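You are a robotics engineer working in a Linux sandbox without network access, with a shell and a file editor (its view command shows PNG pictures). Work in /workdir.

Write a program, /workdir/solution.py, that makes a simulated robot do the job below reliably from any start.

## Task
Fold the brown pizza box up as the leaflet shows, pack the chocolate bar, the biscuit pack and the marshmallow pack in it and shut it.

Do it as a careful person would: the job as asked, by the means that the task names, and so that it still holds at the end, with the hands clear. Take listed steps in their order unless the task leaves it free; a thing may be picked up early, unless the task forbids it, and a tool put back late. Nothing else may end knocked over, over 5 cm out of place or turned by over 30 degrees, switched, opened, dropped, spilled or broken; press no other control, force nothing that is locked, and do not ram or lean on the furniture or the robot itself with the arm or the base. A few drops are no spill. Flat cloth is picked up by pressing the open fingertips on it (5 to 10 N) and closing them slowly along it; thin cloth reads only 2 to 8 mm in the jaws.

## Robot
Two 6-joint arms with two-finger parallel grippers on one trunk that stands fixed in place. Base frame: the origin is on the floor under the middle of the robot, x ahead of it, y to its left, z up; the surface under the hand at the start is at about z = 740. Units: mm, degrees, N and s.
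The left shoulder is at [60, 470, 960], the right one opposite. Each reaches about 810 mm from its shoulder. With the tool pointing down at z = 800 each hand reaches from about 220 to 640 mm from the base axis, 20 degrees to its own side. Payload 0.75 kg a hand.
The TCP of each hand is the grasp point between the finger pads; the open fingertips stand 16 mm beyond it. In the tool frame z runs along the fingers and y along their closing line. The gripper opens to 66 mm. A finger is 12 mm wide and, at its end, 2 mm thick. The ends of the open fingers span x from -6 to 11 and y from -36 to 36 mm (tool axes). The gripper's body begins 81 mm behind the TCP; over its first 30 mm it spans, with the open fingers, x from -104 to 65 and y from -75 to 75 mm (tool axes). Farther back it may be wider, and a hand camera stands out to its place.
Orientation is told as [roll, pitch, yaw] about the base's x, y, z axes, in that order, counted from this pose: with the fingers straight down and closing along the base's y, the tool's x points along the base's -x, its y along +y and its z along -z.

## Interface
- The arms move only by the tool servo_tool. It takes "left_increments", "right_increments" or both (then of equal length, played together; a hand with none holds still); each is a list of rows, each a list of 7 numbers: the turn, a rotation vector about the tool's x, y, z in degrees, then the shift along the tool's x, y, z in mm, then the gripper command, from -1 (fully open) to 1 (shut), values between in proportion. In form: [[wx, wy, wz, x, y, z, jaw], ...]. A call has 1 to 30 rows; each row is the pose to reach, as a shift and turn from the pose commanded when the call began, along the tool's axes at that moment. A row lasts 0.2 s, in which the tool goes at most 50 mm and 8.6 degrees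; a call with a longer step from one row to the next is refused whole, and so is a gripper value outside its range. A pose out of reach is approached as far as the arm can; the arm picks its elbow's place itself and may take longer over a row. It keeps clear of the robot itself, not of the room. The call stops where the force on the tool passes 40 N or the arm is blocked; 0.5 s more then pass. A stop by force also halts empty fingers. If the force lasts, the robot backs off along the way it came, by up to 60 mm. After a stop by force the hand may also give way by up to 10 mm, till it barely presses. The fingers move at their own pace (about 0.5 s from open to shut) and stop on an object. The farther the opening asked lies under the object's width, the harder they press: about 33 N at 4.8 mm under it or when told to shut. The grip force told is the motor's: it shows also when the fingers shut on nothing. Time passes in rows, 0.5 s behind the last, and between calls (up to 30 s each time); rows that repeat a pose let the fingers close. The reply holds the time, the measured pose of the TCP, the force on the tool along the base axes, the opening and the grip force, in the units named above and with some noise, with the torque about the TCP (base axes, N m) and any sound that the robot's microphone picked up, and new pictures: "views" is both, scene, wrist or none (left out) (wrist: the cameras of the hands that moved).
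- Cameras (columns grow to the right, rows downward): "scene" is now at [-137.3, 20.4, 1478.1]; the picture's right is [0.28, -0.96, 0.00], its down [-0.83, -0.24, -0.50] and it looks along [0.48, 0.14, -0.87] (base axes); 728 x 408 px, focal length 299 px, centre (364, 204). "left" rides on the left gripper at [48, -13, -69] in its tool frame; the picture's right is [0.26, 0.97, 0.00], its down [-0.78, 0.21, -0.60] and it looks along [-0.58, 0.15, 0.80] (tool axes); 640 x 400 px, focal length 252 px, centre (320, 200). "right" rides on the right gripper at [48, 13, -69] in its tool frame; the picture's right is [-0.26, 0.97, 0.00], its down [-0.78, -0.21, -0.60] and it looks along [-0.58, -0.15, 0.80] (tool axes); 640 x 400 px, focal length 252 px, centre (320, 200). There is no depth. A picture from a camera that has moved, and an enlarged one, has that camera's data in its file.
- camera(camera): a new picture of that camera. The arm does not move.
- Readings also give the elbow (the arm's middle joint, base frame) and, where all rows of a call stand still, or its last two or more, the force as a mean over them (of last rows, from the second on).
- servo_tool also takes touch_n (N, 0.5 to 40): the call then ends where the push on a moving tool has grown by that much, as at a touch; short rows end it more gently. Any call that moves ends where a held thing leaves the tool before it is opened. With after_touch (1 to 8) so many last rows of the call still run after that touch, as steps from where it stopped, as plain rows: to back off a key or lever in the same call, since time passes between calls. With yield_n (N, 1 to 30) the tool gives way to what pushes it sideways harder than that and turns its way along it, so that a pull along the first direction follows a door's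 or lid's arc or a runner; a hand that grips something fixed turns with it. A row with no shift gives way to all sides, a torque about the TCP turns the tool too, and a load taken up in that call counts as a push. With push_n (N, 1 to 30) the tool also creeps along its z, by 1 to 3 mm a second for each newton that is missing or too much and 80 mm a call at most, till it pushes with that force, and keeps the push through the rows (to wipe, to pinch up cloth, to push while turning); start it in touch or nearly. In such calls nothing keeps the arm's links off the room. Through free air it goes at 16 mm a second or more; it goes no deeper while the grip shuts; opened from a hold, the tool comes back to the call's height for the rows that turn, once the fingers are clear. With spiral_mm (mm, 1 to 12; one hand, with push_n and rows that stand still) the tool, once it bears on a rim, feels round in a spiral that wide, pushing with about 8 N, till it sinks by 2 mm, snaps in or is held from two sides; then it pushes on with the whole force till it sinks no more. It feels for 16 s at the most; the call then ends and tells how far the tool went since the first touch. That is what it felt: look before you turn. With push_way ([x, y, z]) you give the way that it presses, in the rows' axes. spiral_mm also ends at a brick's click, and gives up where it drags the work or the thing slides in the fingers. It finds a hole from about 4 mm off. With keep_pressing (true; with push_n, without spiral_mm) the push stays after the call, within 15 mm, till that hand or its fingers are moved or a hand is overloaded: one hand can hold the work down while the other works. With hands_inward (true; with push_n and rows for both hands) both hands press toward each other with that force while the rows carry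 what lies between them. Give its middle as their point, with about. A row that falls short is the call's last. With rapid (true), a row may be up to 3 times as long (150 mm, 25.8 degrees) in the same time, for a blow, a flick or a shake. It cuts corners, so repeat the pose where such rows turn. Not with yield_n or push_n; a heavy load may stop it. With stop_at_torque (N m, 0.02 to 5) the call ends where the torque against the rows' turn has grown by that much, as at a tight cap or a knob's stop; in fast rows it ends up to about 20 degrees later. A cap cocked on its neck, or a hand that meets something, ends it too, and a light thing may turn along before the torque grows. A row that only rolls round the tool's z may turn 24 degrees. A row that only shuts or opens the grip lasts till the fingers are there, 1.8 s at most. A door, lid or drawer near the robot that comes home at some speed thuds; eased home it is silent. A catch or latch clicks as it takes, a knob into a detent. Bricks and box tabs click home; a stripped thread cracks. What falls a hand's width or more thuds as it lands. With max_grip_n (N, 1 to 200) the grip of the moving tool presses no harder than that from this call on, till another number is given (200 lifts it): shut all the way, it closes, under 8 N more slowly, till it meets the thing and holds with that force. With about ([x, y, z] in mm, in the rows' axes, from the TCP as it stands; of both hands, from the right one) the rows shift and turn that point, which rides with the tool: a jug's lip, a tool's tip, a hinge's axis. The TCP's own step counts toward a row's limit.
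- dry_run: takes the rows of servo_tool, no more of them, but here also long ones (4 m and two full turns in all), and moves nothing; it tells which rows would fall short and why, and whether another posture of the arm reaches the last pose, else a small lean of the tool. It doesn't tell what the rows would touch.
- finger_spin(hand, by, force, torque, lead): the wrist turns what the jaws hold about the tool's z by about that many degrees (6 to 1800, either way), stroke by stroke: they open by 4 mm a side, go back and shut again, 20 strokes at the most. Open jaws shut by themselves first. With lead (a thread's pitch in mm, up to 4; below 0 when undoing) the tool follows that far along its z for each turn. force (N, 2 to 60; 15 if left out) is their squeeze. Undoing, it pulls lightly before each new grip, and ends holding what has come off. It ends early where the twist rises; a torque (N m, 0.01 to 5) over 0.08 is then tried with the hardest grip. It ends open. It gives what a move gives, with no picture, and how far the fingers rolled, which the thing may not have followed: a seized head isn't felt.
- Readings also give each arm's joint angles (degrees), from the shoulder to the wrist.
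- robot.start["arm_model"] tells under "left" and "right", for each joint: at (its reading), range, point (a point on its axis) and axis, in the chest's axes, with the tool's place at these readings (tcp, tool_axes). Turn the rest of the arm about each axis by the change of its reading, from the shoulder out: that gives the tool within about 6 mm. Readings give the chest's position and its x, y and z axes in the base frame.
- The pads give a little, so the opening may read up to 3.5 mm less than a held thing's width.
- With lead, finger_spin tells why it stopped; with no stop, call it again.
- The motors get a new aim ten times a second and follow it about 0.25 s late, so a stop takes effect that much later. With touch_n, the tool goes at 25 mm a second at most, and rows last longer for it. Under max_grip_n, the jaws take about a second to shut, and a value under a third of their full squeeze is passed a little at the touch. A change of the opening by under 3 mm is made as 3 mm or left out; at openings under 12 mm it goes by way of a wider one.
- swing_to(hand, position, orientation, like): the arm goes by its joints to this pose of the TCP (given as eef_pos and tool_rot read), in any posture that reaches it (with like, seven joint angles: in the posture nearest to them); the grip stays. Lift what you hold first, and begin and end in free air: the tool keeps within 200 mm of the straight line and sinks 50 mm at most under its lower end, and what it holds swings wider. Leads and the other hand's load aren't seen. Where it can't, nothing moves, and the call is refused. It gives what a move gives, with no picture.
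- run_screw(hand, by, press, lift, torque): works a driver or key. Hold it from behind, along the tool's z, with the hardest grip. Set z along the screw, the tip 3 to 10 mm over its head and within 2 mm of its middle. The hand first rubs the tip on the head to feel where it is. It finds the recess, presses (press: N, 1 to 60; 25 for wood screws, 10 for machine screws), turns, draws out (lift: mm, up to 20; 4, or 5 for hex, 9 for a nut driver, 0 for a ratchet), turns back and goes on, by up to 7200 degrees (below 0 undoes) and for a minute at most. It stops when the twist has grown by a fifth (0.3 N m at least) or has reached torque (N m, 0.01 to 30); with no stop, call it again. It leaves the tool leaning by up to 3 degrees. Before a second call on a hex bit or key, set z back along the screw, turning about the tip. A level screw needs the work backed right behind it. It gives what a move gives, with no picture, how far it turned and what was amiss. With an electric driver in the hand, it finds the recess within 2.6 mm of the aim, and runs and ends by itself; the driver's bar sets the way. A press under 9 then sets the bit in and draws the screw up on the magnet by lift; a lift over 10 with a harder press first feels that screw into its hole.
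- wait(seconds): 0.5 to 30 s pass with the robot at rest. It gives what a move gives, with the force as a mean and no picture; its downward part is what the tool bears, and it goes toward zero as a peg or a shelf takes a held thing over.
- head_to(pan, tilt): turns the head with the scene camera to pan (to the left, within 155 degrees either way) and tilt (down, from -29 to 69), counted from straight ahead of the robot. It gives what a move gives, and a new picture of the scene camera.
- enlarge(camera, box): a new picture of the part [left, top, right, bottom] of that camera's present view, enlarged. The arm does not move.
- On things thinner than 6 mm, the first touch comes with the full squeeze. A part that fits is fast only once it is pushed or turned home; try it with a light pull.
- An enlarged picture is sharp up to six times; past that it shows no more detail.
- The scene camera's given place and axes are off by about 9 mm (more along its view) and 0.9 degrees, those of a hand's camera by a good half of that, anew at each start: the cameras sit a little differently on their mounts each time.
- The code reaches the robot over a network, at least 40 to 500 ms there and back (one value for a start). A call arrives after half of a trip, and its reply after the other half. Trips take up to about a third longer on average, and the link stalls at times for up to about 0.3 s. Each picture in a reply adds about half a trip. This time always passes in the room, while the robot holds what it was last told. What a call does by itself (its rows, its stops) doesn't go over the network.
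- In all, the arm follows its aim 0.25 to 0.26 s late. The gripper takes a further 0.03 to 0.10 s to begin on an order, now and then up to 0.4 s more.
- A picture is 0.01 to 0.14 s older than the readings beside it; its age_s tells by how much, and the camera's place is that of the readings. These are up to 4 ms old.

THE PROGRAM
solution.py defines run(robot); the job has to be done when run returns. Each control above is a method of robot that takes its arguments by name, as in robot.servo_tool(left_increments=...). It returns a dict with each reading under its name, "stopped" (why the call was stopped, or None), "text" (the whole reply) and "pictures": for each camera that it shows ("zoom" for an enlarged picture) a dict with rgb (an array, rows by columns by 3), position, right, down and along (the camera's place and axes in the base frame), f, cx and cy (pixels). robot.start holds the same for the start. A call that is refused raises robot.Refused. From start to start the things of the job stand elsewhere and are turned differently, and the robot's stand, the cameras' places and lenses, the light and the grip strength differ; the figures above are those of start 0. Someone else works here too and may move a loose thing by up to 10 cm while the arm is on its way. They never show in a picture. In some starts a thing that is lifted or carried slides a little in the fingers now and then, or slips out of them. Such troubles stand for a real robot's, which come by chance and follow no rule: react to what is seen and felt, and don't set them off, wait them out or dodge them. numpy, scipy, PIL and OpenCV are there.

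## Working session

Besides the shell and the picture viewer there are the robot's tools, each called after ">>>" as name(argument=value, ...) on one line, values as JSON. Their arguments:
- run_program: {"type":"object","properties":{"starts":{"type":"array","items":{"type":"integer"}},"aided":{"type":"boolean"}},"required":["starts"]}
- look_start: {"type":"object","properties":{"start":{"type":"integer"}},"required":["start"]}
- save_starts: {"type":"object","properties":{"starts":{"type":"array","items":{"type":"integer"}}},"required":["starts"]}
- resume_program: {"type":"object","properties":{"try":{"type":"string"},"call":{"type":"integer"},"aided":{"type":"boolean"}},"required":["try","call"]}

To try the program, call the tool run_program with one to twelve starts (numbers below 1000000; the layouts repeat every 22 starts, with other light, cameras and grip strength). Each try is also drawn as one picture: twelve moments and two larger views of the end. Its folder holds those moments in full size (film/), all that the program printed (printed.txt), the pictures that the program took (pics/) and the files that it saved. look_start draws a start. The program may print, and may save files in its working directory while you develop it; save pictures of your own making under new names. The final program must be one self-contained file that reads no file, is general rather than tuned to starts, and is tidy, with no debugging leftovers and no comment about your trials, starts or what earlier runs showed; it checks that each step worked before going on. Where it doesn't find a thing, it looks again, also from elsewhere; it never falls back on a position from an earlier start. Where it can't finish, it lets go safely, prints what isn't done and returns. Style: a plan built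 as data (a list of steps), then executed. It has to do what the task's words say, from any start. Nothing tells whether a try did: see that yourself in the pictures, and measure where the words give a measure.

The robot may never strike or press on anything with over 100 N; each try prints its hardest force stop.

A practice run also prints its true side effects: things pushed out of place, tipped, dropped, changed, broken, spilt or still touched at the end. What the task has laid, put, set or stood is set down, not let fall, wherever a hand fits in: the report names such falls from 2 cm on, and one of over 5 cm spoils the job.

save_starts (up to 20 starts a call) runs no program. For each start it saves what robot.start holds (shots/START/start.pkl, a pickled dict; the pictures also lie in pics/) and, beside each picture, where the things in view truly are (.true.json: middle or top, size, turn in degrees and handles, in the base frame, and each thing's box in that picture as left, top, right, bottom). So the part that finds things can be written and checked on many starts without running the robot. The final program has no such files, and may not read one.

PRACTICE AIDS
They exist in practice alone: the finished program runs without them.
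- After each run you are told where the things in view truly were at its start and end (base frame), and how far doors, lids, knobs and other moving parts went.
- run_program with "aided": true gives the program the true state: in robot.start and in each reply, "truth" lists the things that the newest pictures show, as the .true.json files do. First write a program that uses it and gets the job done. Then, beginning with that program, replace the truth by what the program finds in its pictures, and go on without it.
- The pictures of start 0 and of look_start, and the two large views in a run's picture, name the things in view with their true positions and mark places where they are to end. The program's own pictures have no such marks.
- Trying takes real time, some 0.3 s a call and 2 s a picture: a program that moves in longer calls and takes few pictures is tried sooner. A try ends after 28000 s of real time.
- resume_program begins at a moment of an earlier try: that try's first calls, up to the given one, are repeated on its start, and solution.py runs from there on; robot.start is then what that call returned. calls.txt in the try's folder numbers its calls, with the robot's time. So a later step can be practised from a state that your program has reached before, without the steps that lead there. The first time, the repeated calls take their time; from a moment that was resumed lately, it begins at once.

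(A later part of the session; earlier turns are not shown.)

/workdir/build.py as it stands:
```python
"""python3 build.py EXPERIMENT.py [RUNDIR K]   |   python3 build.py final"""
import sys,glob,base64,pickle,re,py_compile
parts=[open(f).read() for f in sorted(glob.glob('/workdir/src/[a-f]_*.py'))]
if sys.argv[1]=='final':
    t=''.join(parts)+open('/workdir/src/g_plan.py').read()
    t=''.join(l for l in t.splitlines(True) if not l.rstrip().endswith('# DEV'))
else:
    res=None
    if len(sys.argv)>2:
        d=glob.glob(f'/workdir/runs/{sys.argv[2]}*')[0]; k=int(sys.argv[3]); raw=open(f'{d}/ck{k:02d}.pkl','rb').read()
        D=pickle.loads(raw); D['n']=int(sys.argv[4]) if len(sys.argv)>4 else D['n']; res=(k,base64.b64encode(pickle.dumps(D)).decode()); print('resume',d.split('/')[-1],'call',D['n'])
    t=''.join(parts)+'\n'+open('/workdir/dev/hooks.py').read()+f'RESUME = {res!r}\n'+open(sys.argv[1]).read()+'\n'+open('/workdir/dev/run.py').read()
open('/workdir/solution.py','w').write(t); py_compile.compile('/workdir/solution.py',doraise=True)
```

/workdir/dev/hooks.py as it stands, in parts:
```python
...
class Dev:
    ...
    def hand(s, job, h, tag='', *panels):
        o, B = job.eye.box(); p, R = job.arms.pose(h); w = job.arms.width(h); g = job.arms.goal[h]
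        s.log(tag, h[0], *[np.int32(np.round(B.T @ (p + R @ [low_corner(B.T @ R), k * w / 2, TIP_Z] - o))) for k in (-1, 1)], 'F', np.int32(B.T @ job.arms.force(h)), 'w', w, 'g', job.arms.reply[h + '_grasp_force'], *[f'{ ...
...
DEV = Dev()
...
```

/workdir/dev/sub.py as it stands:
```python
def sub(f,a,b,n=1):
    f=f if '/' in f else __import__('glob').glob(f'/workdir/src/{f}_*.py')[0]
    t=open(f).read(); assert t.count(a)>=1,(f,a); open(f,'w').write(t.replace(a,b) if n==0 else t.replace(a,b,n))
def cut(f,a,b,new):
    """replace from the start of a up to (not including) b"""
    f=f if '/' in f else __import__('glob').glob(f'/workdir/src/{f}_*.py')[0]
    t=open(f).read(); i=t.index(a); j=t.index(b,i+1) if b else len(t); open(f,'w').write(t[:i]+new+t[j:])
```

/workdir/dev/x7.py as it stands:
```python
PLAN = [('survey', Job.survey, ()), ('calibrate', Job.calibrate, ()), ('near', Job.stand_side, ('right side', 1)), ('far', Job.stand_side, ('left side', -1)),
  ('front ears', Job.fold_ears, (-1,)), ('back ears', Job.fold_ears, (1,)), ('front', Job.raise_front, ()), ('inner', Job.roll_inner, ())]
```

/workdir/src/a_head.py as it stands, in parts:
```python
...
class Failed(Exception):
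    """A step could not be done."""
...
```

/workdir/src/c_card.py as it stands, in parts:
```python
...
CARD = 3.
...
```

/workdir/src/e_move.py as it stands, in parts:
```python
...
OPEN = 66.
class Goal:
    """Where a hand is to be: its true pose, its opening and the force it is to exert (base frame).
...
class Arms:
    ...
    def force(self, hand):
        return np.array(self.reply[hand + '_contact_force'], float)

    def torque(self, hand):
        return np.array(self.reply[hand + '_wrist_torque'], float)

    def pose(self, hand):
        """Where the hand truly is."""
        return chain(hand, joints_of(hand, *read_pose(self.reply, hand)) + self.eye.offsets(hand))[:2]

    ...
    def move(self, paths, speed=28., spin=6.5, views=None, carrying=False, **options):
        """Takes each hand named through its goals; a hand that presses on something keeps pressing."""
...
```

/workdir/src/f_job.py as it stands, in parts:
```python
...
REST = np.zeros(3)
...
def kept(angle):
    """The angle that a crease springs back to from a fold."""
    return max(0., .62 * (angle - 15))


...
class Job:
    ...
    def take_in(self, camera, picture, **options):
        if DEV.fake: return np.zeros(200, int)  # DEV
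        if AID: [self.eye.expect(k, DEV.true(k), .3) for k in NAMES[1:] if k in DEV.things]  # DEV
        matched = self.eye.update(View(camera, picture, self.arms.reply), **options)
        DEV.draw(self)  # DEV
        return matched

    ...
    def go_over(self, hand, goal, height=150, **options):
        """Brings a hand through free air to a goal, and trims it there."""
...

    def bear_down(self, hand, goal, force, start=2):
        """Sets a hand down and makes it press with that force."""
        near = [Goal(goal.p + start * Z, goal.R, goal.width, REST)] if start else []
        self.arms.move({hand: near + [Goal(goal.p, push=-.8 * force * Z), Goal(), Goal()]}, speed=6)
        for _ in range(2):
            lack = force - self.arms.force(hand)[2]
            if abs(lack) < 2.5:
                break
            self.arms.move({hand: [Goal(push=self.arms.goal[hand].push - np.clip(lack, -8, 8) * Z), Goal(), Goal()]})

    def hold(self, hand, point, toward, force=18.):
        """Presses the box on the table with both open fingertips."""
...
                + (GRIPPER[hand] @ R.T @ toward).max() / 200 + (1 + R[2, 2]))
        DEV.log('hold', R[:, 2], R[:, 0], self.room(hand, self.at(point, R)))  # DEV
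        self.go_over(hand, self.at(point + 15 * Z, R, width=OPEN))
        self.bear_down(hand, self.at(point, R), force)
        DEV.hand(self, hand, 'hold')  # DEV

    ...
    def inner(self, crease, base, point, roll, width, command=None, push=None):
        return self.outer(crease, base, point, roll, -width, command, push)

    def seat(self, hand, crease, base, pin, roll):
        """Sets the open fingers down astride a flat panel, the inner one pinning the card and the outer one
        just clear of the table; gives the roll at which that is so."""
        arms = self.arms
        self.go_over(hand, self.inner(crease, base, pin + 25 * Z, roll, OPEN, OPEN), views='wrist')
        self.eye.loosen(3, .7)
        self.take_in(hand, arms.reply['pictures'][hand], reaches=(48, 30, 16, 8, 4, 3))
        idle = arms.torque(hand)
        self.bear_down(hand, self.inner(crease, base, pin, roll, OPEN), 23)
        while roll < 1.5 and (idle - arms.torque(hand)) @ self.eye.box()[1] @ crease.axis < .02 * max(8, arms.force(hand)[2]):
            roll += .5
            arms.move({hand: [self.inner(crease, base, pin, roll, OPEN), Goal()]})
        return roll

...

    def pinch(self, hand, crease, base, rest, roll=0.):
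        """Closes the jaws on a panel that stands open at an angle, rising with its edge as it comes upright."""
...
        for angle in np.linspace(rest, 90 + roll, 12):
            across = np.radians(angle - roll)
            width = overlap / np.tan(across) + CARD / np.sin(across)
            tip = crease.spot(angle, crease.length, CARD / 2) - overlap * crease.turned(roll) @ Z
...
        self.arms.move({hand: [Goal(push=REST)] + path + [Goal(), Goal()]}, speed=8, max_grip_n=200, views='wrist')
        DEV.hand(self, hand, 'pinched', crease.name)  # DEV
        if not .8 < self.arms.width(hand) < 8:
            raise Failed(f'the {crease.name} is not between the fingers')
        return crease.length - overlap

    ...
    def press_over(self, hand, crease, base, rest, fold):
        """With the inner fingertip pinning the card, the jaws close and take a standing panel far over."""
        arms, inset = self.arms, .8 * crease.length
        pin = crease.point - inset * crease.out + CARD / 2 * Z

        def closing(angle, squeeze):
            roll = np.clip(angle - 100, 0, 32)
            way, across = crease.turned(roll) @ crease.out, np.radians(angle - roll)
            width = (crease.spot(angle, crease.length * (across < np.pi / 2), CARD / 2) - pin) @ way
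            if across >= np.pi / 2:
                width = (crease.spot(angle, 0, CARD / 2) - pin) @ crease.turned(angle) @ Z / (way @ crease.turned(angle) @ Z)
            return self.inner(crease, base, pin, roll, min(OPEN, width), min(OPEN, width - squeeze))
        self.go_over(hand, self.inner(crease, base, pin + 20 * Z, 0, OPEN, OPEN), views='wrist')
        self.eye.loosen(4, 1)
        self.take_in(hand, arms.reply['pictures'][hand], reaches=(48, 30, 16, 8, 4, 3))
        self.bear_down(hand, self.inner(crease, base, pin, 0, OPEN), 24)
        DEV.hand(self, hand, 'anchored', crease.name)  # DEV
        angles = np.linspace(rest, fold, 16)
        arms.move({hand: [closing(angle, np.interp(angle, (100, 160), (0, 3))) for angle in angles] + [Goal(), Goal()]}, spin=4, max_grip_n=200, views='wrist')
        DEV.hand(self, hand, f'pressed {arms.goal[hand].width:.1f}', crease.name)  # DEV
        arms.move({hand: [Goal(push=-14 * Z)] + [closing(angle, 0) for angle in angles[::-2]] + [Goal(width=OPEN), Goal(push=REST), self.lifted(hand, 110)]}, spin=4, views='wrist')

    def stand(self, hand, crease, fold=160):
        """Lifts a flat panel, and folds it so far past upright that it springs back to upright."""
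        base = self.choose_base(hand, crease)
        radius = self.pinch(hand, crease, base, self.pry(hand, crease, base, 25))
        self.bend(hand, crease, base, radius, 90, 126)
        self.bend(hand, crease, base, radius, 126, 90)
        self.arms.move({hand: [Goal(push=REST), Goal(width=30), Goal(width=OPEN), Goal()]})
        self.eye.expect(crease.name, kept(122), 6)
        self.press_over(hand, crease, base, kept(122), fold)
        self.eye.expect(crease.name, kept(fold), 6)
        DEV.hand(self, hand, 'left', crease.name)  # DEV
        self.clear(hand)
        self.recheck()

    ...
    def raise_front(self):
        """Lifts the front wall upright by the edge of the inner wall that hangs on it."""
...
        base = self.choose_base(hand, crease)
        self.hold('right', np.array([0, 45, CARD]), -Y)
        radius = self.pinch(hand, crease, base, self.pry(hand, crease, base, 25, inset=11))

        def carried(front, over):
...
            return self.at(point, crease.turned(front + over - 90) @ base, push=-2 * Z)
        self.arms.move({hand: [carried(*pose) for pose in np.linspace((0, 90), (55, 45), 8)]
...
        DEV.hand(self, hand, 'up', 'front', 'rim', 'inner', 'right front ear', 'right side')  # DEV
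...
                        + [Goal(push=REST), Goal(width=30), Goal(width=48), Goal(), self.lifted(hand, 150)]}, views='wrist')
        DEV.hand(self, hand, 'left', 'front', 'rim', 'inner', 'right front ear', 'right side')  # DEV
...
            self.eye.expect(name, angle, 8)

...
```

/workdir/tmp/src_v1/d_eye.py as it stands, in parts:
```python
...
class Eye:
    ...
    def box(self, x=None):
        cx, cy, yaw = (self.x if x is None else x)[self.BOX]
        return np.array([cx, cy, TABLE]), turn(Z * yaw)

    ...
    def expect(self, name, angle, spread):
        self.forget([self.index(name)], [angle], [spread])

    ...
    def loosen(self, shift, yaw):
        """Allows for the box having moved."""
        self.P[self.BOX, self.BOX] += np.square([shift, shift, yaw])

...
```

```bash
cd /workdir && python3 - <<'E'
import sys; sys.path.insert(0,'dev')
from sub import *
cut('f','    def bear_down(','    def hold(','''    def bear_down(self, hand, goal, force, start=2):
        """Sets a hand down and makes it press with that force."""
        near = [Goal(goal.p + start * Z, goal.R, goal.width, REST)] if start else []
        self.arms.move({hand: near + [Goal(goal.p, goal.R, goal.width, -force * Z), Goal(), Goal()]}, speed=6)
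        self.press(hand, force)

    def press(self, hand, force):
        for _ in range(4):
            lack = force - self.arms.force(hand)[2]
            if abs(lack) < 2.5 or DEV.fake: break  # DEV
            if abs(lack) < 2.5:
                break
            self.arms.move({hand: [Goal(push=self.arms.goal[hand].push - np.clip(1.3 * lack, -8, 9) * Z), Goal(), Goal()]})

''')
cut('f','    def seat(','    def pinch(','''    def glance(self, hand):
        """Follows the box in the picture that the last move brought from this hand."""
        self.eye.loosen(4, 1)
        return self.take_in(hand, self.arms.reply['pictures'][hand], reaches=(48, 30, 16, 8, 4, 3))

    def seat(self, hand, crease, base, pin):
        """Sets the open fingers down astride a flat panel, the inner one pinning the card and the outer one
        just clear of the table; gives the roll at which that is so."""
        arms, roll, idle = self.arms, -3.3, self.arms.torque(hand)
        self.bear_down(hand, self.inner(crease, base, pin, roll, OPEN), 20)
        while roll < 2:
            B = self.eye.box()[1]
            closing = B.T @ arms.pose(hand)[1][:, 1]
            drop = -OPEN * closing[2] * np.sign(closing @ crease.out)
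            if drop < 2.6 and (idle - arms.torque(hand)) @ B @ crease.axis > .02 * max(8, arms.force(hand)[2]):
                break
            roll += max(.5, drop - 3)
            arms.move({hand: [self.inner(crease, base, pin, roll, OPEN), Goal()]})
        self.press(hand, 22)
        return roll

    def pry(self, hand, crease, base, until, inset=9.5):
        """Bends a flat panel up with one hand: one fingertip pins the card, the other lifts the panel's edge.

        Strokes follow one another till the panel stays at that angle, which is returned.
        """
        arms, angles = self.arms, np.arange(0., 100)
        pin = crease.point - inset * crease.out + CARD / 2 * Z
        edge = (crease.length - 1.5j) * np.exp(1j * np.radians(angles)) + inset - 1.5j

        def in_jaws(roll):
            """For each angle of the panel: the opening at its edge, and how far up the finger that lies."""
            local = edge * np.exp(-1j * np.radians(roll))
            return local.real, local.imag

        def goal(roll, width, command=None, push=None):
            return self.inner(crease, base, pin, roll, width, command, push)

        self.go_over(hand, self.inner(crease, base, pin + 20 * Z, 0, OPEN, OPEN), views='wrist')
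        for _ in range(8):
            self.glance(hand)
            rest = max(0, self.eye.angle(crease.name))
            DEV.hand(self, hand, f'rest {rest:.0f}', crease.name)  # DEV
            if rest >= until:
                return rest
            if rest < 6:
                roll = self.seat(hand, crease, base, pin)
            else:
                roll = 0.
                self.bear_down(hand, goal(roll, OPEN), 21)
            width, height = [np.interp(rest, angles, v) for v in in_jaws(roll)]
            DEV.hand(self, hand, f'seat {roll:.1f} {arms.goal[hand].push[2]:.0f}', crease.name)  # DEV
            arms.move({hand: [goal(roll, width - 2, width - 12), Goal(), Goal(), Goal()]}, max_grip_n=14)
            DEV.hand(self, hand, f'closed {width:.1f}', crease.name)  # DEV
            path, push = [], arms.goal[hand].push[2]
            for roll in np.arange(roll + 3, 39.1, 3):
                widths, heights = in_jaws(roll)
                angle = angles[abs(heights - height).argmin()]
                path.append(goal(roll, np.interp(angle, angles, widths) - 2, width - 16, (push + roll / 6) * Z))
            arms.move({hand: path + [Goal()]}, views='wrist')
            DEV.hand(self, hand, f'rolled {angle}', crease.name)  # DEV
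            self.eye.expect(crease.name, max(rest, kept(.92 * angle)), 8)
            arms.move({hand: [Goal(push=-7 * Z), goal(roll - 8, OPEN, OPEN), goal(0, OPEN), Goal(push=REST),
                              self.inner(crease, base, pin + 12 * Z, 0, OPEN), Goal()]}, spin=4, views='wrist')
        raise Failed(f'the {crease.name} could not be lifted')

''')
sub('f','self.pry(hand, crease, base, 25)','self.pry(hand, crease, base, 19)')
sub('f','base, 25, inset=11','base, 19, inset=11')
sub('f','''        self.eye.loosen(4, 1)
        self.take_in(hand, arms.reply['pictures'][hand], reaches=(48, 30, 16, 8, 4, 3))
        self.bear_down(hand, self.inner(crease, base, pin, 0, OPEN), 24)''','''        self.glance(hand)
        self.bear_down(hand, self.inner(crease, base, pin, 0, OPEN), 22)''')
sub('f','''        overlap, path = crease.length''','''        overlap, path = crease.length''')
sub('f',"self.arms.move({hand: [Goal(push=REST)] + path + [Goal(), Goal()]}, speed=8, max_grip_n=200","self.arms.move({hand: [Goal(path[0].p, path[0].R), Goal()] + path + [Goal(), Goal()]}, speed=8, max_grip_n=200")
E
python3 build.py dev/x7.py 029 1 && python3 dev/fake2.py 14
```

```text
resume 029_start14 call 9
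start 14 calls 138 pics 62 s 302  
```

```bash
cd /workdir && ls && ls runs | tail -5 && wc -l src/*.py dev/*.py && cat dev/x7.py
```

```text
L
__pycache__
build.py
dev
mk.sh
pics
runs
shots
solution.py
src
start0
tmp
039_start14
040_start14
041_start14
042_start14
043_start14
    44 src/a_head.py
    63 src/b_arm.py
    87 src/c_card.py
   227 src/d_eye.py
   119 src/e_move.py
   397 src/f_job.py
    20 dev/body.py
    17 dev/cal1.py
    44 dev/cal2.py
    64 dev/cal3.py
    24 dev/e1.py
    26 dev/e10.py
    21 dev/e11.py
    25 dev/e12.py
    23 dev/e13.py
    37 dev/e14.py
    20 dev/e15.py
    28 dev/e2.py
    24 dev/e3.py
    26 dev/e4.py
    26 dev/e5.py
    26 dev/e6.py
    24 dev/e7.py
    30 dev/e8.py
    42 dev/e9.py
    50 dev/fake.py
    48 dev/fake2.py
    40 dev/hooks.py
    18 dev/ident.py
    19 dev/kin.py
   115 dev/lib0.py
   136 dev/lib1.py
    11 dev/m.py
   101 dev/model.py
    19 dev/mont.py
    10 dev/run.py
     7 dev/sub.py
     8 dev/t.py
    17 dev/t1.py
    13 dev/vis0.py
    26 dev/x1.py
     2 dev/x2.py
    29 dev/x3.py
    20 dev/x4.py
    19 dev/x5.py
    15 dev/x6.py
     2 dev/x7.py
    26 dev/x8.py
  2235 total
PLAN = [('survey', Job.survey, ()), ('calibrate', Job.calibrate, ()), ('near', Job.stand_side, ('right side', 1)), ('far', Job.stand_side, ('left side', -1)),
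  ('front ears', Job.fold_ears, (-1,)), ('back ears', Job.fold_ears, (1,)), ('front', Job.raise_front, ()), ('inner', Job.roll_inner, ())]
```

```bash
cd /workdir && cat src/f_job.py
```

```text
# ---------------------------------------------------------------------------------------- the handwork

HOME = {'left': np.array([300., 380, 1000]), 'right': np.array([300., -400, 1050])}
OTHER = {'left': 'right', 'right': 'left'}
REST = np.zeros(3)


def strain(hand, p, R):
    """How awkward a pose is for an arm: under 1 where it is well within reach."""
    q = joints_of(hand, p, R)
    reach = np.linalg.norm(p - HAND * R[:, 2] - SHOULDER[hand])
    body = GRIPPER[hand] @ R.T + p
    plate = np.minimum(PLATE[0] - body[:, 0], PLATE[1] - body[:, 2]).max()
    return max((reach - 520) / 65, (q[1] + 40) / 27, (abs(q[3]) - 90) / 60, (abs(q[5]) - 100) / 65, (abs(q[4] - 70) - 25) / 28,
               1.5 + plate / 20, 1.5 + (TABLE - body[:, 2].min()) / 20)


def kept(angle):
    """The angle that a crease springs back to from a fold."""
    return max(0., .62 * (angle - 15))


def low_corner(R):
    """The place on a fingertip's edge that comes down first, along the tool's x."""
    return 2.5 - 8.5 * np.clip(8 * R[2, 0], -1, 1)


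def standoff(R, finger, normal, depth):
    """How far the low corner of a pad is from an upright panel that this finger touches, reaching so deep."""
    corners = np.array([[x + flare * h - low_corner(R), finger * thick * (2 + .4 * h), -h]
                        for x, flare in ((-6, -.3), (11, .3)) for thick in (0, 1) for h in (0, -depth / R[2, 2])])
    return -(corners @ R.T @ normal).min()


class Crease:
    """A level crease in the box frame: a point of it, the way its flat panel lies, and the panel's length."""

    def __init__(self, name, point, out, length):
        self.name, self.point, self.out, self.length = name, np.array([*point, CARD / 2]), out, length
        self.axis = np.cross(out, Z)

    def turned(self, angle):
        return turn(self.axis * angle)

    def spot(self, angle, radius, outside=0.):
        """A point that turns with the panel, that far from the crease and that far off its middle plane."""
        return self.point + self.turned(angle) @ (radius * self.out - outside * Z)


class Job:
    def __init__(self, robot):
        self.eye = Eye()
        self.arms = Arms(robot, self.eye)
        self.overview = None

    # ----- poses in the box frame

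    def at(self, point, R, finger=0., width=None, push=None, free=False):
        """The goal that puts a fingertip at a point; finger is its place along the closing line."""
        origin, B = self.eye.box()
        return Goal(origin + B @ (point - R @ [low_corner(R), finger, TIP_Z]), B @ R, width,
                    None if push is None else B @ push, free)

    def home(self, hand):
        toward = unit((HOME[hand] - SHOULDER[hand]) * [1, 1, 0])
        return Goal(HOME[hand], frame(-Z, np.cross(Z, toward)), None, REST, free=True)

    def lifted(self, hand, height):
        goal = self.arms.goal[hand]
        return Goal(goal.p + Z * max(0, TABLE + height - goal.p[2]), push=REST)

    # ----- looking

    def take_in(self, camera, picture, **options):
        if DEV.fake: return np.zeros(200, int)  # DEV
        if AID: [self.eye.expect(k, DEV.true(k), .3) for k in NAMES[1:] if k in DEV.things]  # DEV
        matched = self.eye.update(View(camera, picture, self.arms.reply), **options)
        DEV.draw(self)  # DEV
        return matched

    def look(self, hand, **options):
        return self.take_in(hand, self.arms.call('camera', camera=hand)['pictures'][hand], **options)

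    def look_from_head(self, **options):
        """An enlarged picture of the box from the scene camera."""
        (origin, B), view = self.eye.box(), self.overview
        points = place(panel_frames(self.eye.x[Eye.ANGLES]), EDGE_PANEL, EDGE_POINT) @ B.T + origin
        uv = view.project(self.eye.camera(view), points)
        half = ((np.ptp(uv, axis=0) / 2 + 10) / view.size).max() * view.size
        middle = np.clip((uv.min(0) + uv.max(0)) / 2, half, view.size - half)
        reply = self.arms.call('enlarge', camera='scene', box=[int(v) for v in np.r_[middle - half, middle + half]])
        return self.take_in('scene', reply['pictures']['zoom'], **options)

    # ----- steps

    def survey(self):
        self.arms.move({hand: [self.lifted(hand, 260), self.home(hand), Goal(width=OPEN)] for hand in HANDS})
        reply = self.arms.call('head_to', pan=0, tilt=55)
        self.overview = View('scene', reply['pictures']['scene'], reply)
        if DEV.fake: return self.eye.forget(Eye.BOX, DEV.fake, [1, 1, 1])  # DEV
        self.eye.find_blank(self.overview)
        self.eye.update(self.overview, (8, 4, 3))
        self.look_from_head()

    def calibrate(self):
        """Each hand looks at the flat blank in several postures, which tells where it truly is."""
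        origin, B = self.eye.box()
        for veer, lean, roll, height in ((0, 30, 0, 130), (40, 35, -30, 110), (-40, 35, 30, 110), (0, 25, 70, 90), (0, 25, -70, 90)):
            paths = {}
            for hand, spot in (('left', -130 * Y), ('right', 190 * Y)):
                spot = origin + B @ spot
                toward = turn(Z * veer) @ unit((spot - SHOULDER[hand]) * [1, 1, 0])
                R = turn(np.cross(toward, Z) * lean) @ frame(-Z, np.cross(Z, toward)) @ turn(Z * roll)
                sight = R @ [-.3, 0, 1]
                paths[hand] = [Goal(spot + sight * height / sight[2] * [.5, .5, 1], R, OPEN, free=True), Goal()]
            reply = self.arms.move(paths, views='wrist')
            for hand in HANDS:
                matched = self.take_in(hand, reply['pictures'][hand], reaches=(36, 24, 14, 8, 4, 3) if not veer and not roll else (14, 8, 4, 3))
                DEV.log(hand, len(matched), self.eye.x[Eye.ERROR[hand]])  # DEV
        self.arms.move({hand: [self.lifted(hand, 200), self.home(hand)] for hand in HANDS})

    # ----- holding and pinching

    def tool(self, lean, toward, closing):
        """Tool axes (box frame): fingers leaning from straight down toward a level direction."""
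        return frame(turn(np.cross(toward, Z) * lean) @ -Z, closing)

    def cost(self, hand, goals):
        return max(strain(hand, goal.p, goal.R) for goal in goals)

    def room(self, hand, goal):
        """How far the body of the gripper keeps from the card."""
        origin, B = self.eye.box()
        points = (place(panel_frames(self.eye.x[Eye.ANGLES]), EDGE_PANEL, EDGE_POINT) @ B.T + origin - goal.p) @ goal.R
        return min(np.maximum(part[0] - points, points - part[-1]).max(1).min() for part in BLOCKS[hand])

    def go_over(self, hand, goal, height=150, **options):
        """Brings a hand through free air to a goal, and trims it there."""
        last = self.arms.goal[hand]
        if np.linalg.norm((goal.p - last.p)[:2]) < 15 and np.linalg.norm(turn_of(goal.R @ last.R.T)) < 10:
            height = 0
        above = Goal(goal.p + Z * max(0, TABLE + height - goal.p[2]), goal.R, goal.width, REST, free=True)
        self.arms.move({hand: [self.lifted(hand, height), above, goal, Goal()]}, **options)
        self.arms.trim(hand)

    def bear_down(self, hand, goal, force, start=2):
        """Sets a hand down and makes it press with that force."""
        near = [Goal(goal.p + start * Z, goal.R, goal.width, REST)] if start else []
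        self.arms.move({hand: near + [Goal(goal.p, goal.R, goal.width, -force * Z), Goal(), Goal()]}, speed=6)
        self.press(hand, force)

    def press(self, hand, force):
        for _ in range(4):
            lack = force - self.arms.force(hand)[2]
            if abs(lack) < 2.5 or DEV.fake: break  # DEV
            if abs(lack) < 2.5:
                break
            self.arms.move({hand: [Goal(push=self.arms.goal[hand].push - np.clip(1.3 * lack, -8, 9) * Z), Goal(), Goal()]})

    def hold(self, hand, point, toward, force=18.):
        """Presses the box on the table with both open fingertips."""
        tools = [self.tool(lean, toward, s * np.cross(Z, toward)) for lean in (15, 22, 30, 38, 45) for s in (1, -1)]
        R = min(tools, key=lambda R: max(.5, self.cost(hand, [self.at(point, R)]), 1.4 - self.room(hand, self.at(point, R)) / 20)
                + (GRIPPER[hand] @ R.T @ toward).max() / 200 + (1 + R[2, 2]))
        DEV.log('hold', R[:, 2], R[:, 0], self.room(hand, self.at(point, R)))  # DEV
        self.go_over(hand, self.at(point + 15 * Z, R, width=OPEN))
        self.bear_down(hand, self.at(point, R), force)
        DEV.hand(self, hand, 'hold')  # DEV

    def clear(self, *hands, height=170):
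        self.arms.move({hand: [Goal(push=REST), self.lifted(hand, height), self.home(hand)] for hand in hands})

    def recheck(self):
        self.eye.loosen(8, 2)
        self.look_from_head(reaches=(40, 24, 14, 8, 4, 3))

    def outer(self, crease, base, point, roll, width, command=None, push=None):
        """The goal that puts the finger on the outer side of a crease at a point, the tool rolled about it."""
        return self.at(point, crease.turned(roll) @ base, np.sign(base[:, 1] @ crease.out) * width / 2, command, push)

    def inner(self, crease, base, point, roll, width, command=None, push=None):
        return self.outer(crease, base, point, roll, -width, command, push)

    def glance(self, hand):
        """Follows the box in the picture that the last move brought from this hand."""
        self.eye.loosen(4, 1)
        return self.take_in(hand, self.arms.reply['pictures'][hand], reaches=(48, 30, 16, 8, 4, 3))

    def seat(self, hand, crease, base, pin):
        """Sets the open fingers down astride a flat panel, the inner one pinning the card and the outer one
        just clear of the table; gives the roll at which that is so."""
        arms, roll, idle = self.arms, -3.3, self.arms.torque(hand)
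        self.bear_down(hand, self.inner(crease, base, pin, roll, OPEN), 20)
        while roll < 2:
            B = self.eye.box()[1]
            closing = B.T @ arms.pose(hand)[1][:, 1]
            drop = -OPEN * closing[2] * np.sign(closing @ crease.out)
            if drop < 2.6 and (idle - arms.torque(hand)) @ B @ crease.axis > .02 * max(8, arms.force(hand)[2]):
                break
            roll += max(.5, drop - 3)
            arms.move({hand: [self.inner(crease, base, pin, roll, OPEN), Goal()]})
        self.press(hand, 22)
        return roll

    def pry(self, hand, crease, base, until, inset=9.5):
        """Bends a flat panel up with one hand: one fingertip pins the card, the other lifts the panel's edge.

        Strokes follow one another till the panel stays at that angle, which is returned.
        """
        arms, angles = self.arms, np.arange(0., 100)
        pin = crease.point - inset * crease.out + CARD / 2 * Z
        edge = (crease.length - 1.5j) * np.exp(1j * np.radians(angles)) + inset - 1.5j

        def in_jaws(roll):
            """For each angle of the panel: the opening at its edge, and how far up the finger that lies."""
            local = edge * np.exp(-1j * np.radians(roll))
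            return local.real, local.imag

        def goal(roll, width, command=None, push=None):
            return self.inner(crease, base, pin, roll, width, command, push)

        self.go_over(hand, self.inner(crease, base, pin + 20 * Z, 0, OPEN, OPEN), views='wrist')
        for _ in range(8):
            self.glance(hand)
            rest = max(0, self.eye.angle(crease.name))
            DEV.hand(self, hand, f'rest {rest:.0f}', crease.name)  # DEV
            if rest >= until:
                return rest
            if rest < 6:
                roll = self.seat(hand, crease, base, pin)
            else:
                roll = 0.
                self.bear_down(hand, goal(roll, OPEN), 21)
            width, height = [np.interp(rest, angles, v) for v in in_jaws(roll)]
            DEV.hand(self, hand, f'seat {roll:.1f} {arms.goal[hand].push[2]:.0f}', crease.name)  # DEV
            arms.move({hand: [goal(roll, width - 2, width - 12), Goal(), Goal(), Goal()]}, max_grip_n=14)
            DEV.hand(self, hand, f'closed {width:.1f}', crease.name)  # DEV
            path, push = [], arms.goal[hand].push[2]
            for roll in np.arange(roll + 3, 39.1, 3):
                widths, heights = in_jaws(roll)
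                angle = angles[abs(heights - height).argmin()]
                path.append(goal(roll, np.interp(angle, angles, widths) - 2, width - 16, (push + roll / 6) * Z))
            arms.move({hand: path + [Goal()]}, views='wrist')
            DEV.hand(self, hand, f'rolled {angle}', crease.name)  # DEV
            self.eye.expect(crease.name, max(rest, kept(.92 * angle)), 8)
            arms.move({hand: [Goal(push=-7 * Z), goal(roll - 8, OPEN, OPEN), goal(0, OPEN), Goal(push=REST),
                              self.inner(crease, base, pin + 12 * Z, 0, OPEN), Goal()]}, spin=4, views='wrist')
        raise Failed(f'the {crease.name} could not be lifted')

    def pinch(self, hand, crease, base, rest, roll=0.):
        """Closes the jaws on a panel that stands open at an angle, rising with its edge as it comes upright."""
        overlap, path = crease.length * np.sin(np.radians(rest - roll)) - min(5, rest / 5), []
        for angle in np.linspace(rest, 90 + roll, 12):
            across = np.radians(angle - roll)
            width = overlap / np.tan(across) + CARD / np.sin(across)
            tip = crease.spot(angle, crease.length, CARD / 2) - overlap * crease.turned(roll) @ Z
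            path.append(self.outer(crease, base, tip, roll, width, width - 3 if width > 9 else 0, REST))
        self.arms.move({hand: [Goal(path[0].p, path[0].R), Goal()] + path + [Goal(), Goal()]}, speed=8, max_grip_n=200, views='wrist')
        DEV.hand(self, hand, 'pinched', crease.name)  # DEV
        if not .8 < self.arms.width(hand) < 8:
            raise Failed(f'the {crease.name} is not between the fingers')
        return crease.length - overlap

    def bend(self, hand, crease, base, radius, start, end):
        """Turns a pinched panel about its crease."""
        self.arms.move({hand: [self.at(crease.spot(angle, radius), crease.turned(angle - 90) @ base, push=-5 * Z)
                               for angle in np.linspace(start, end, int(abs(end - start) / 5) + 2)] + [Goal(), Goal()]}, views='wrist')
        DEV.hand(self, hand, f'bent {end}', crease.name)  # DEV

    def choose_base(self, hand, crease, rolls=(0, 38)):
        along = np.cross(Z, crease.out)
        tools = [self.tool(lean, along, s * crease.out) for lean in range(-45, 46, 5) for s in (1, -1)]
        return min(tools, key=lambda R: .3 * (1 + R[2, 2]) + max(.5, self.cost(
            hand, [self.at(crease.point + 25 * crease.out, crease.turned(roll) @ R) for roll in rolls])))

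    def press_over(self, hand, crease, base, rest, fold):
        """With the inner fingertip pinning the card, the jaws close and take a standing panel far over."""
        arms, inset = self.arms, .8 * crease.length
        pin = crease.point - inset * crease.out + CARD / 2 * Z

        def closing(angle, squeeze):
            roll = np.clip(angle - 100, 0, 32)
            way, across = crease.turned(roll) @ crease.out, np.radians(angle - roll)
            width = (crease.spot(angle, crease.length * (across < np.pi / 2), CARD / 2) - pin) @ way
            if across >= np.pi / 2:
                width = (crease.spot(angle, 0, CARD / 2) - pin) @ crease.turned(angle) @ Z / (way @ crease.turned(angle) @ Z)
            return self.inner(crease, base, pin, roll, min(OPEN, width), min(OPEN, width - squeeze))
        self.go_over(hand, self.inner(crease, base, pin + 20 * Z, 0, OPEN, OPEN), views='wrist')
        self.glance(hand)
        self.bear_down(hand, self.inner(crease, base, pin, 0, OPEN), 22)
        DEV.hand(self, hand, 'anchored', crease.name)  # DEV
        angles = np.linspace(rest, fold, 16)
        arms.move({hand: [closing(angle, np.interp(angle, (100, 160), (0, 3))) for angle in angles] + [Goal(), Goal()]}, spin=4, max_grip_n=200, views='wrist')
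        DEV.hand(self, hand, f'pressed {arms.goal[hand].width:.1f}', crease.name)  # DEV
        arms.move({hand: [Goal(push=-14 * Z)] + [closing(angle, 0) for angle in angles[::-2]] + [Goal(width=OPEN), Goal(push=REST), self.lifted(hand, 110)]}, spin=4, views='wrist')

    def stand(self, hand, crease, fold=160):
        """Lifts a flat panel, and folds it so far past upright that it springs back to upright."""
        base = self.choose_base(hand, crease)
        radius = self.pinch(hand, crease, base, self.pry(hand, crease, base, 19))
        self.bend(hand, crease, base, radius, 90, 126)
        self.bend(hand, crease, base, radius, 126, 90)
        self.arms.move({hand: [Goal(push=REST), Goal(width=30), Goal(width=OPEN), Goal()]})
        self.eye.expect(crease.name, kept(122), 6)
        self.press_over(hand, crease, base, kept(122), fold)
        self.eye.expect(crease.name, kept(fold), 6)
        DEV.hand(self, hand, 'left', crease.name)  # DEV
        self.clear(hand)
        self.recheck()

    def stand_side(self, name, sign):
        self.stand('right', Crease(name, (91.5 * sign, 35), sign * X, 51.5))

    def fold_ear(self, hand, sign, end):
        """The outer finger pushes an ear round, low down; then the jaws squeeze it toward its side wall."""
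        side = 'right' if sign > 0 else 'left'
        name, hinge = f'{side} {"back" if end > 0 else "front"} ear', np.array([91.5 * sign, 93.2 * end, 0])
        tools = [self.tool(lean, -end * Y, s * X) for lean in (20, 25, 30, 35, 40) for s in (1, -1)]
        R = min(tools, key=lambda R: 1 + R[2, 2] + max(.5, self.cost(
            hand, [self.at(hinge + [sign * x, end * y, 20], R) for x, y in ((20, 25), (-60, -5), (-8, -35))])))
        outer = np.sign(sign * R[0, 1])

        def touching(finger, angle, radius, height):
            E = turn(Z * sign * end * angle)
            normal = sign * E @ X
            return hinge + radius * end * E @ Y + (CARD / 2 + standoff(R, finger, normal, 51 - height)) * normal + height * Z

        def pushing(angle, shift=REST):
            width = np.interp(angle, (0, 100), (OPEN, 48))
            return self.at(touching(outer, angle, 30, 18) + shift, R, outer * width / 2, width)

        def squeezing(angle, shift=REST):
            point = touching(-outer, angle, 30, 28)
            width = max(14, 93 - sign * point[0] + np.interp(angle, (104, 120), (7, 0)))
            return self.at(point - sign * np.interp(angle, (60, 100), (0, 3)) * X + shift, R, -outer * width / 2, width)
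        self.go_over(hand, pushing(0, 54 * sign * X), height=110)
        self.arms.move({hand: [pushing(angle) for angle in range(0, 101, 10)] + [Goal()]}, speed=8, views='wrist')
        DEV.hand(self, hand, 'pushed', name, side + ' side')  # DEV
        self.arms.move({hand: [pushing(angle) for angle in range(90, 29, -15)] + [pushing(30, 50 * Z), squeezing(25, 40 * Z), squeezing(25)]}, speed=12)
        self.arms.move({hand: [squeezing(angle) for angle in range(30, 121, 6)] + [Goal()]}, speed=6, views='wrist')
        DEV.hand(self, hand, 'half', name, side + ' side')  # DEV
        self.arms.move({hand: [squeezing(angle) for angle in range(126, 163, 6)] + [Goal(), Goal()]}, speed=6, views='wrist')
        DEV.hand(self, hand, 'full', name, side + ' side')  # DEV
        self.arms.move({hand: [squeezing(angle) for angle in range(156, 65, -6)] + [squeezing(66, 70 * Z)]}, speed=10, views='wrist')
        DEV.hand(self, hand, 'left', name, side + ' side')  # DEV
        self.eye.expect(name, 90, 8)

    def fold_ears(self, end):
        hand = 'right' if end > 0 else 'left'
        self.hold(OTHER[hand], np.array([0, -132 * end, CARD]), end * Y)
        for sign in (1, -1):
            self.fold_ear(hand, sign, end)
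        self.clear(*HANDS)
        self.recheck()

    def raise_front(self):
        """Lifts the front wall upright by the edge of the inner wall that hangs on it."""
        hand, crease = 'left', Crease('inner', (0, -154.2), -Y, 48.1)
        base = self.choose_base(hand, crease)
        self.hold('right', np.array([0, 45, CARD]), -Y)
        radius = self.pinch(hand, crease, base, self.pry(hand, crease, base, 19, inset=11))

        def carried(front, over):
            point = on_panel('inner', (0, -154.2 - radius, CARD / 2), {'front': front, 'rim': over / 3, 'inner': 2 * over / 3})
            return self.at(point, crease.turned(front + over - 90) @ base, push=-2 * Z)
        self.arms.move({hand: [carried(*pose) for pose in np.linspace((0, 90), (55, 45), 8)]
                        + [carried(*pose) for pose in np.linspace((55, 45), (92, 20), 8)] + [Goal(), Goal()]}, views='wrist')
        DEV.hand(self, hand, 'up', 'front', 'rim', 'inner', 'right front ear', 'right side')  # DEV
        self.arms.move({hand: [carried(*pose) for pose in np.linspace((92, 20), (58, 25), 6)]
                        + [Goal(push=REST), Goal(width=30), Goal(width=48), Goal(), self.lifted(hand, 150)]}, views='wrist')
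        DEV.hand(self, hand, 'left', 'front', 'rim', 'inner', 'right front ear', 'right side')  # DEV
        for name, angle in (('front', 50), ('rim', 8), ('inner', 18)):
            self.eye.expect(name, angle, 8)

    def roll_inner(self):
        """One fingertip takes the inner wall over and down while the other backs the front wall."""
        hand, crease = 'left', Crease('inner', (0, -96.6), -Y, 51.3)
        base = self.choose_base(hand, crease, (-35, 0))

        def pushing(front, over, outside=0.):
            point = on_panel('inner', (0, -190, -outside), {'front': front, 'rim': over / 2, 'inner': over / 2})
            lean = np.interp(over, (60, 135), (35, 0))
            width = 50 if over < 90 else min(50, (point[1] + 98.1 + np.interp(over, (90, 130), (6, 0))) / np.cos(np.radians(lean)))
            return self.inner(crease, base, point, -lean, width, width)
        front, over = self.eye.angle('front'), self.eye.angle('rim') + self.eye.angle('inner')
        self.go_over(hand, pushing(front, over, 22), height=150)
        names = 'front', 'rim', 'inner', 'right front ear', 'right side', 'left front ear', 'left side'  # DEV
        for path in (np.linspace((front, over), (90, 45), 8), np.linspace((90, 45), (90, 90), 6), np.linspace((90, 90), (90, 130), 6), np.linspace((90, 130), (90, 170), 6)):
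            self.arms.move({hand: [pushing(*pose) for pose in path] + [Goal()]}, speed=8, views='both')
            DEV.hand(self, hand, f'{path[-1]}', *names)  # DEV
        self.arms.move({hand: [self.at(np.array([0, -93.4, 12]), base), Goal(width=0), Goal(), Goal()]}, speed=8, views='both')
        DEV.hand(self, hand, 'shut', *names)  # DEV
        self.arms.move({hand: [Goal(width=30), Goal(), self.lifted(hand, 110)]})
        self.clear(*HANDS)
        for name in ('front', 'rim', 'inner', 'right side', 'left side', 'right front ear', 'left front ear'):
            self.eye.expect(name, 90, 3)
        self.recheck()
```

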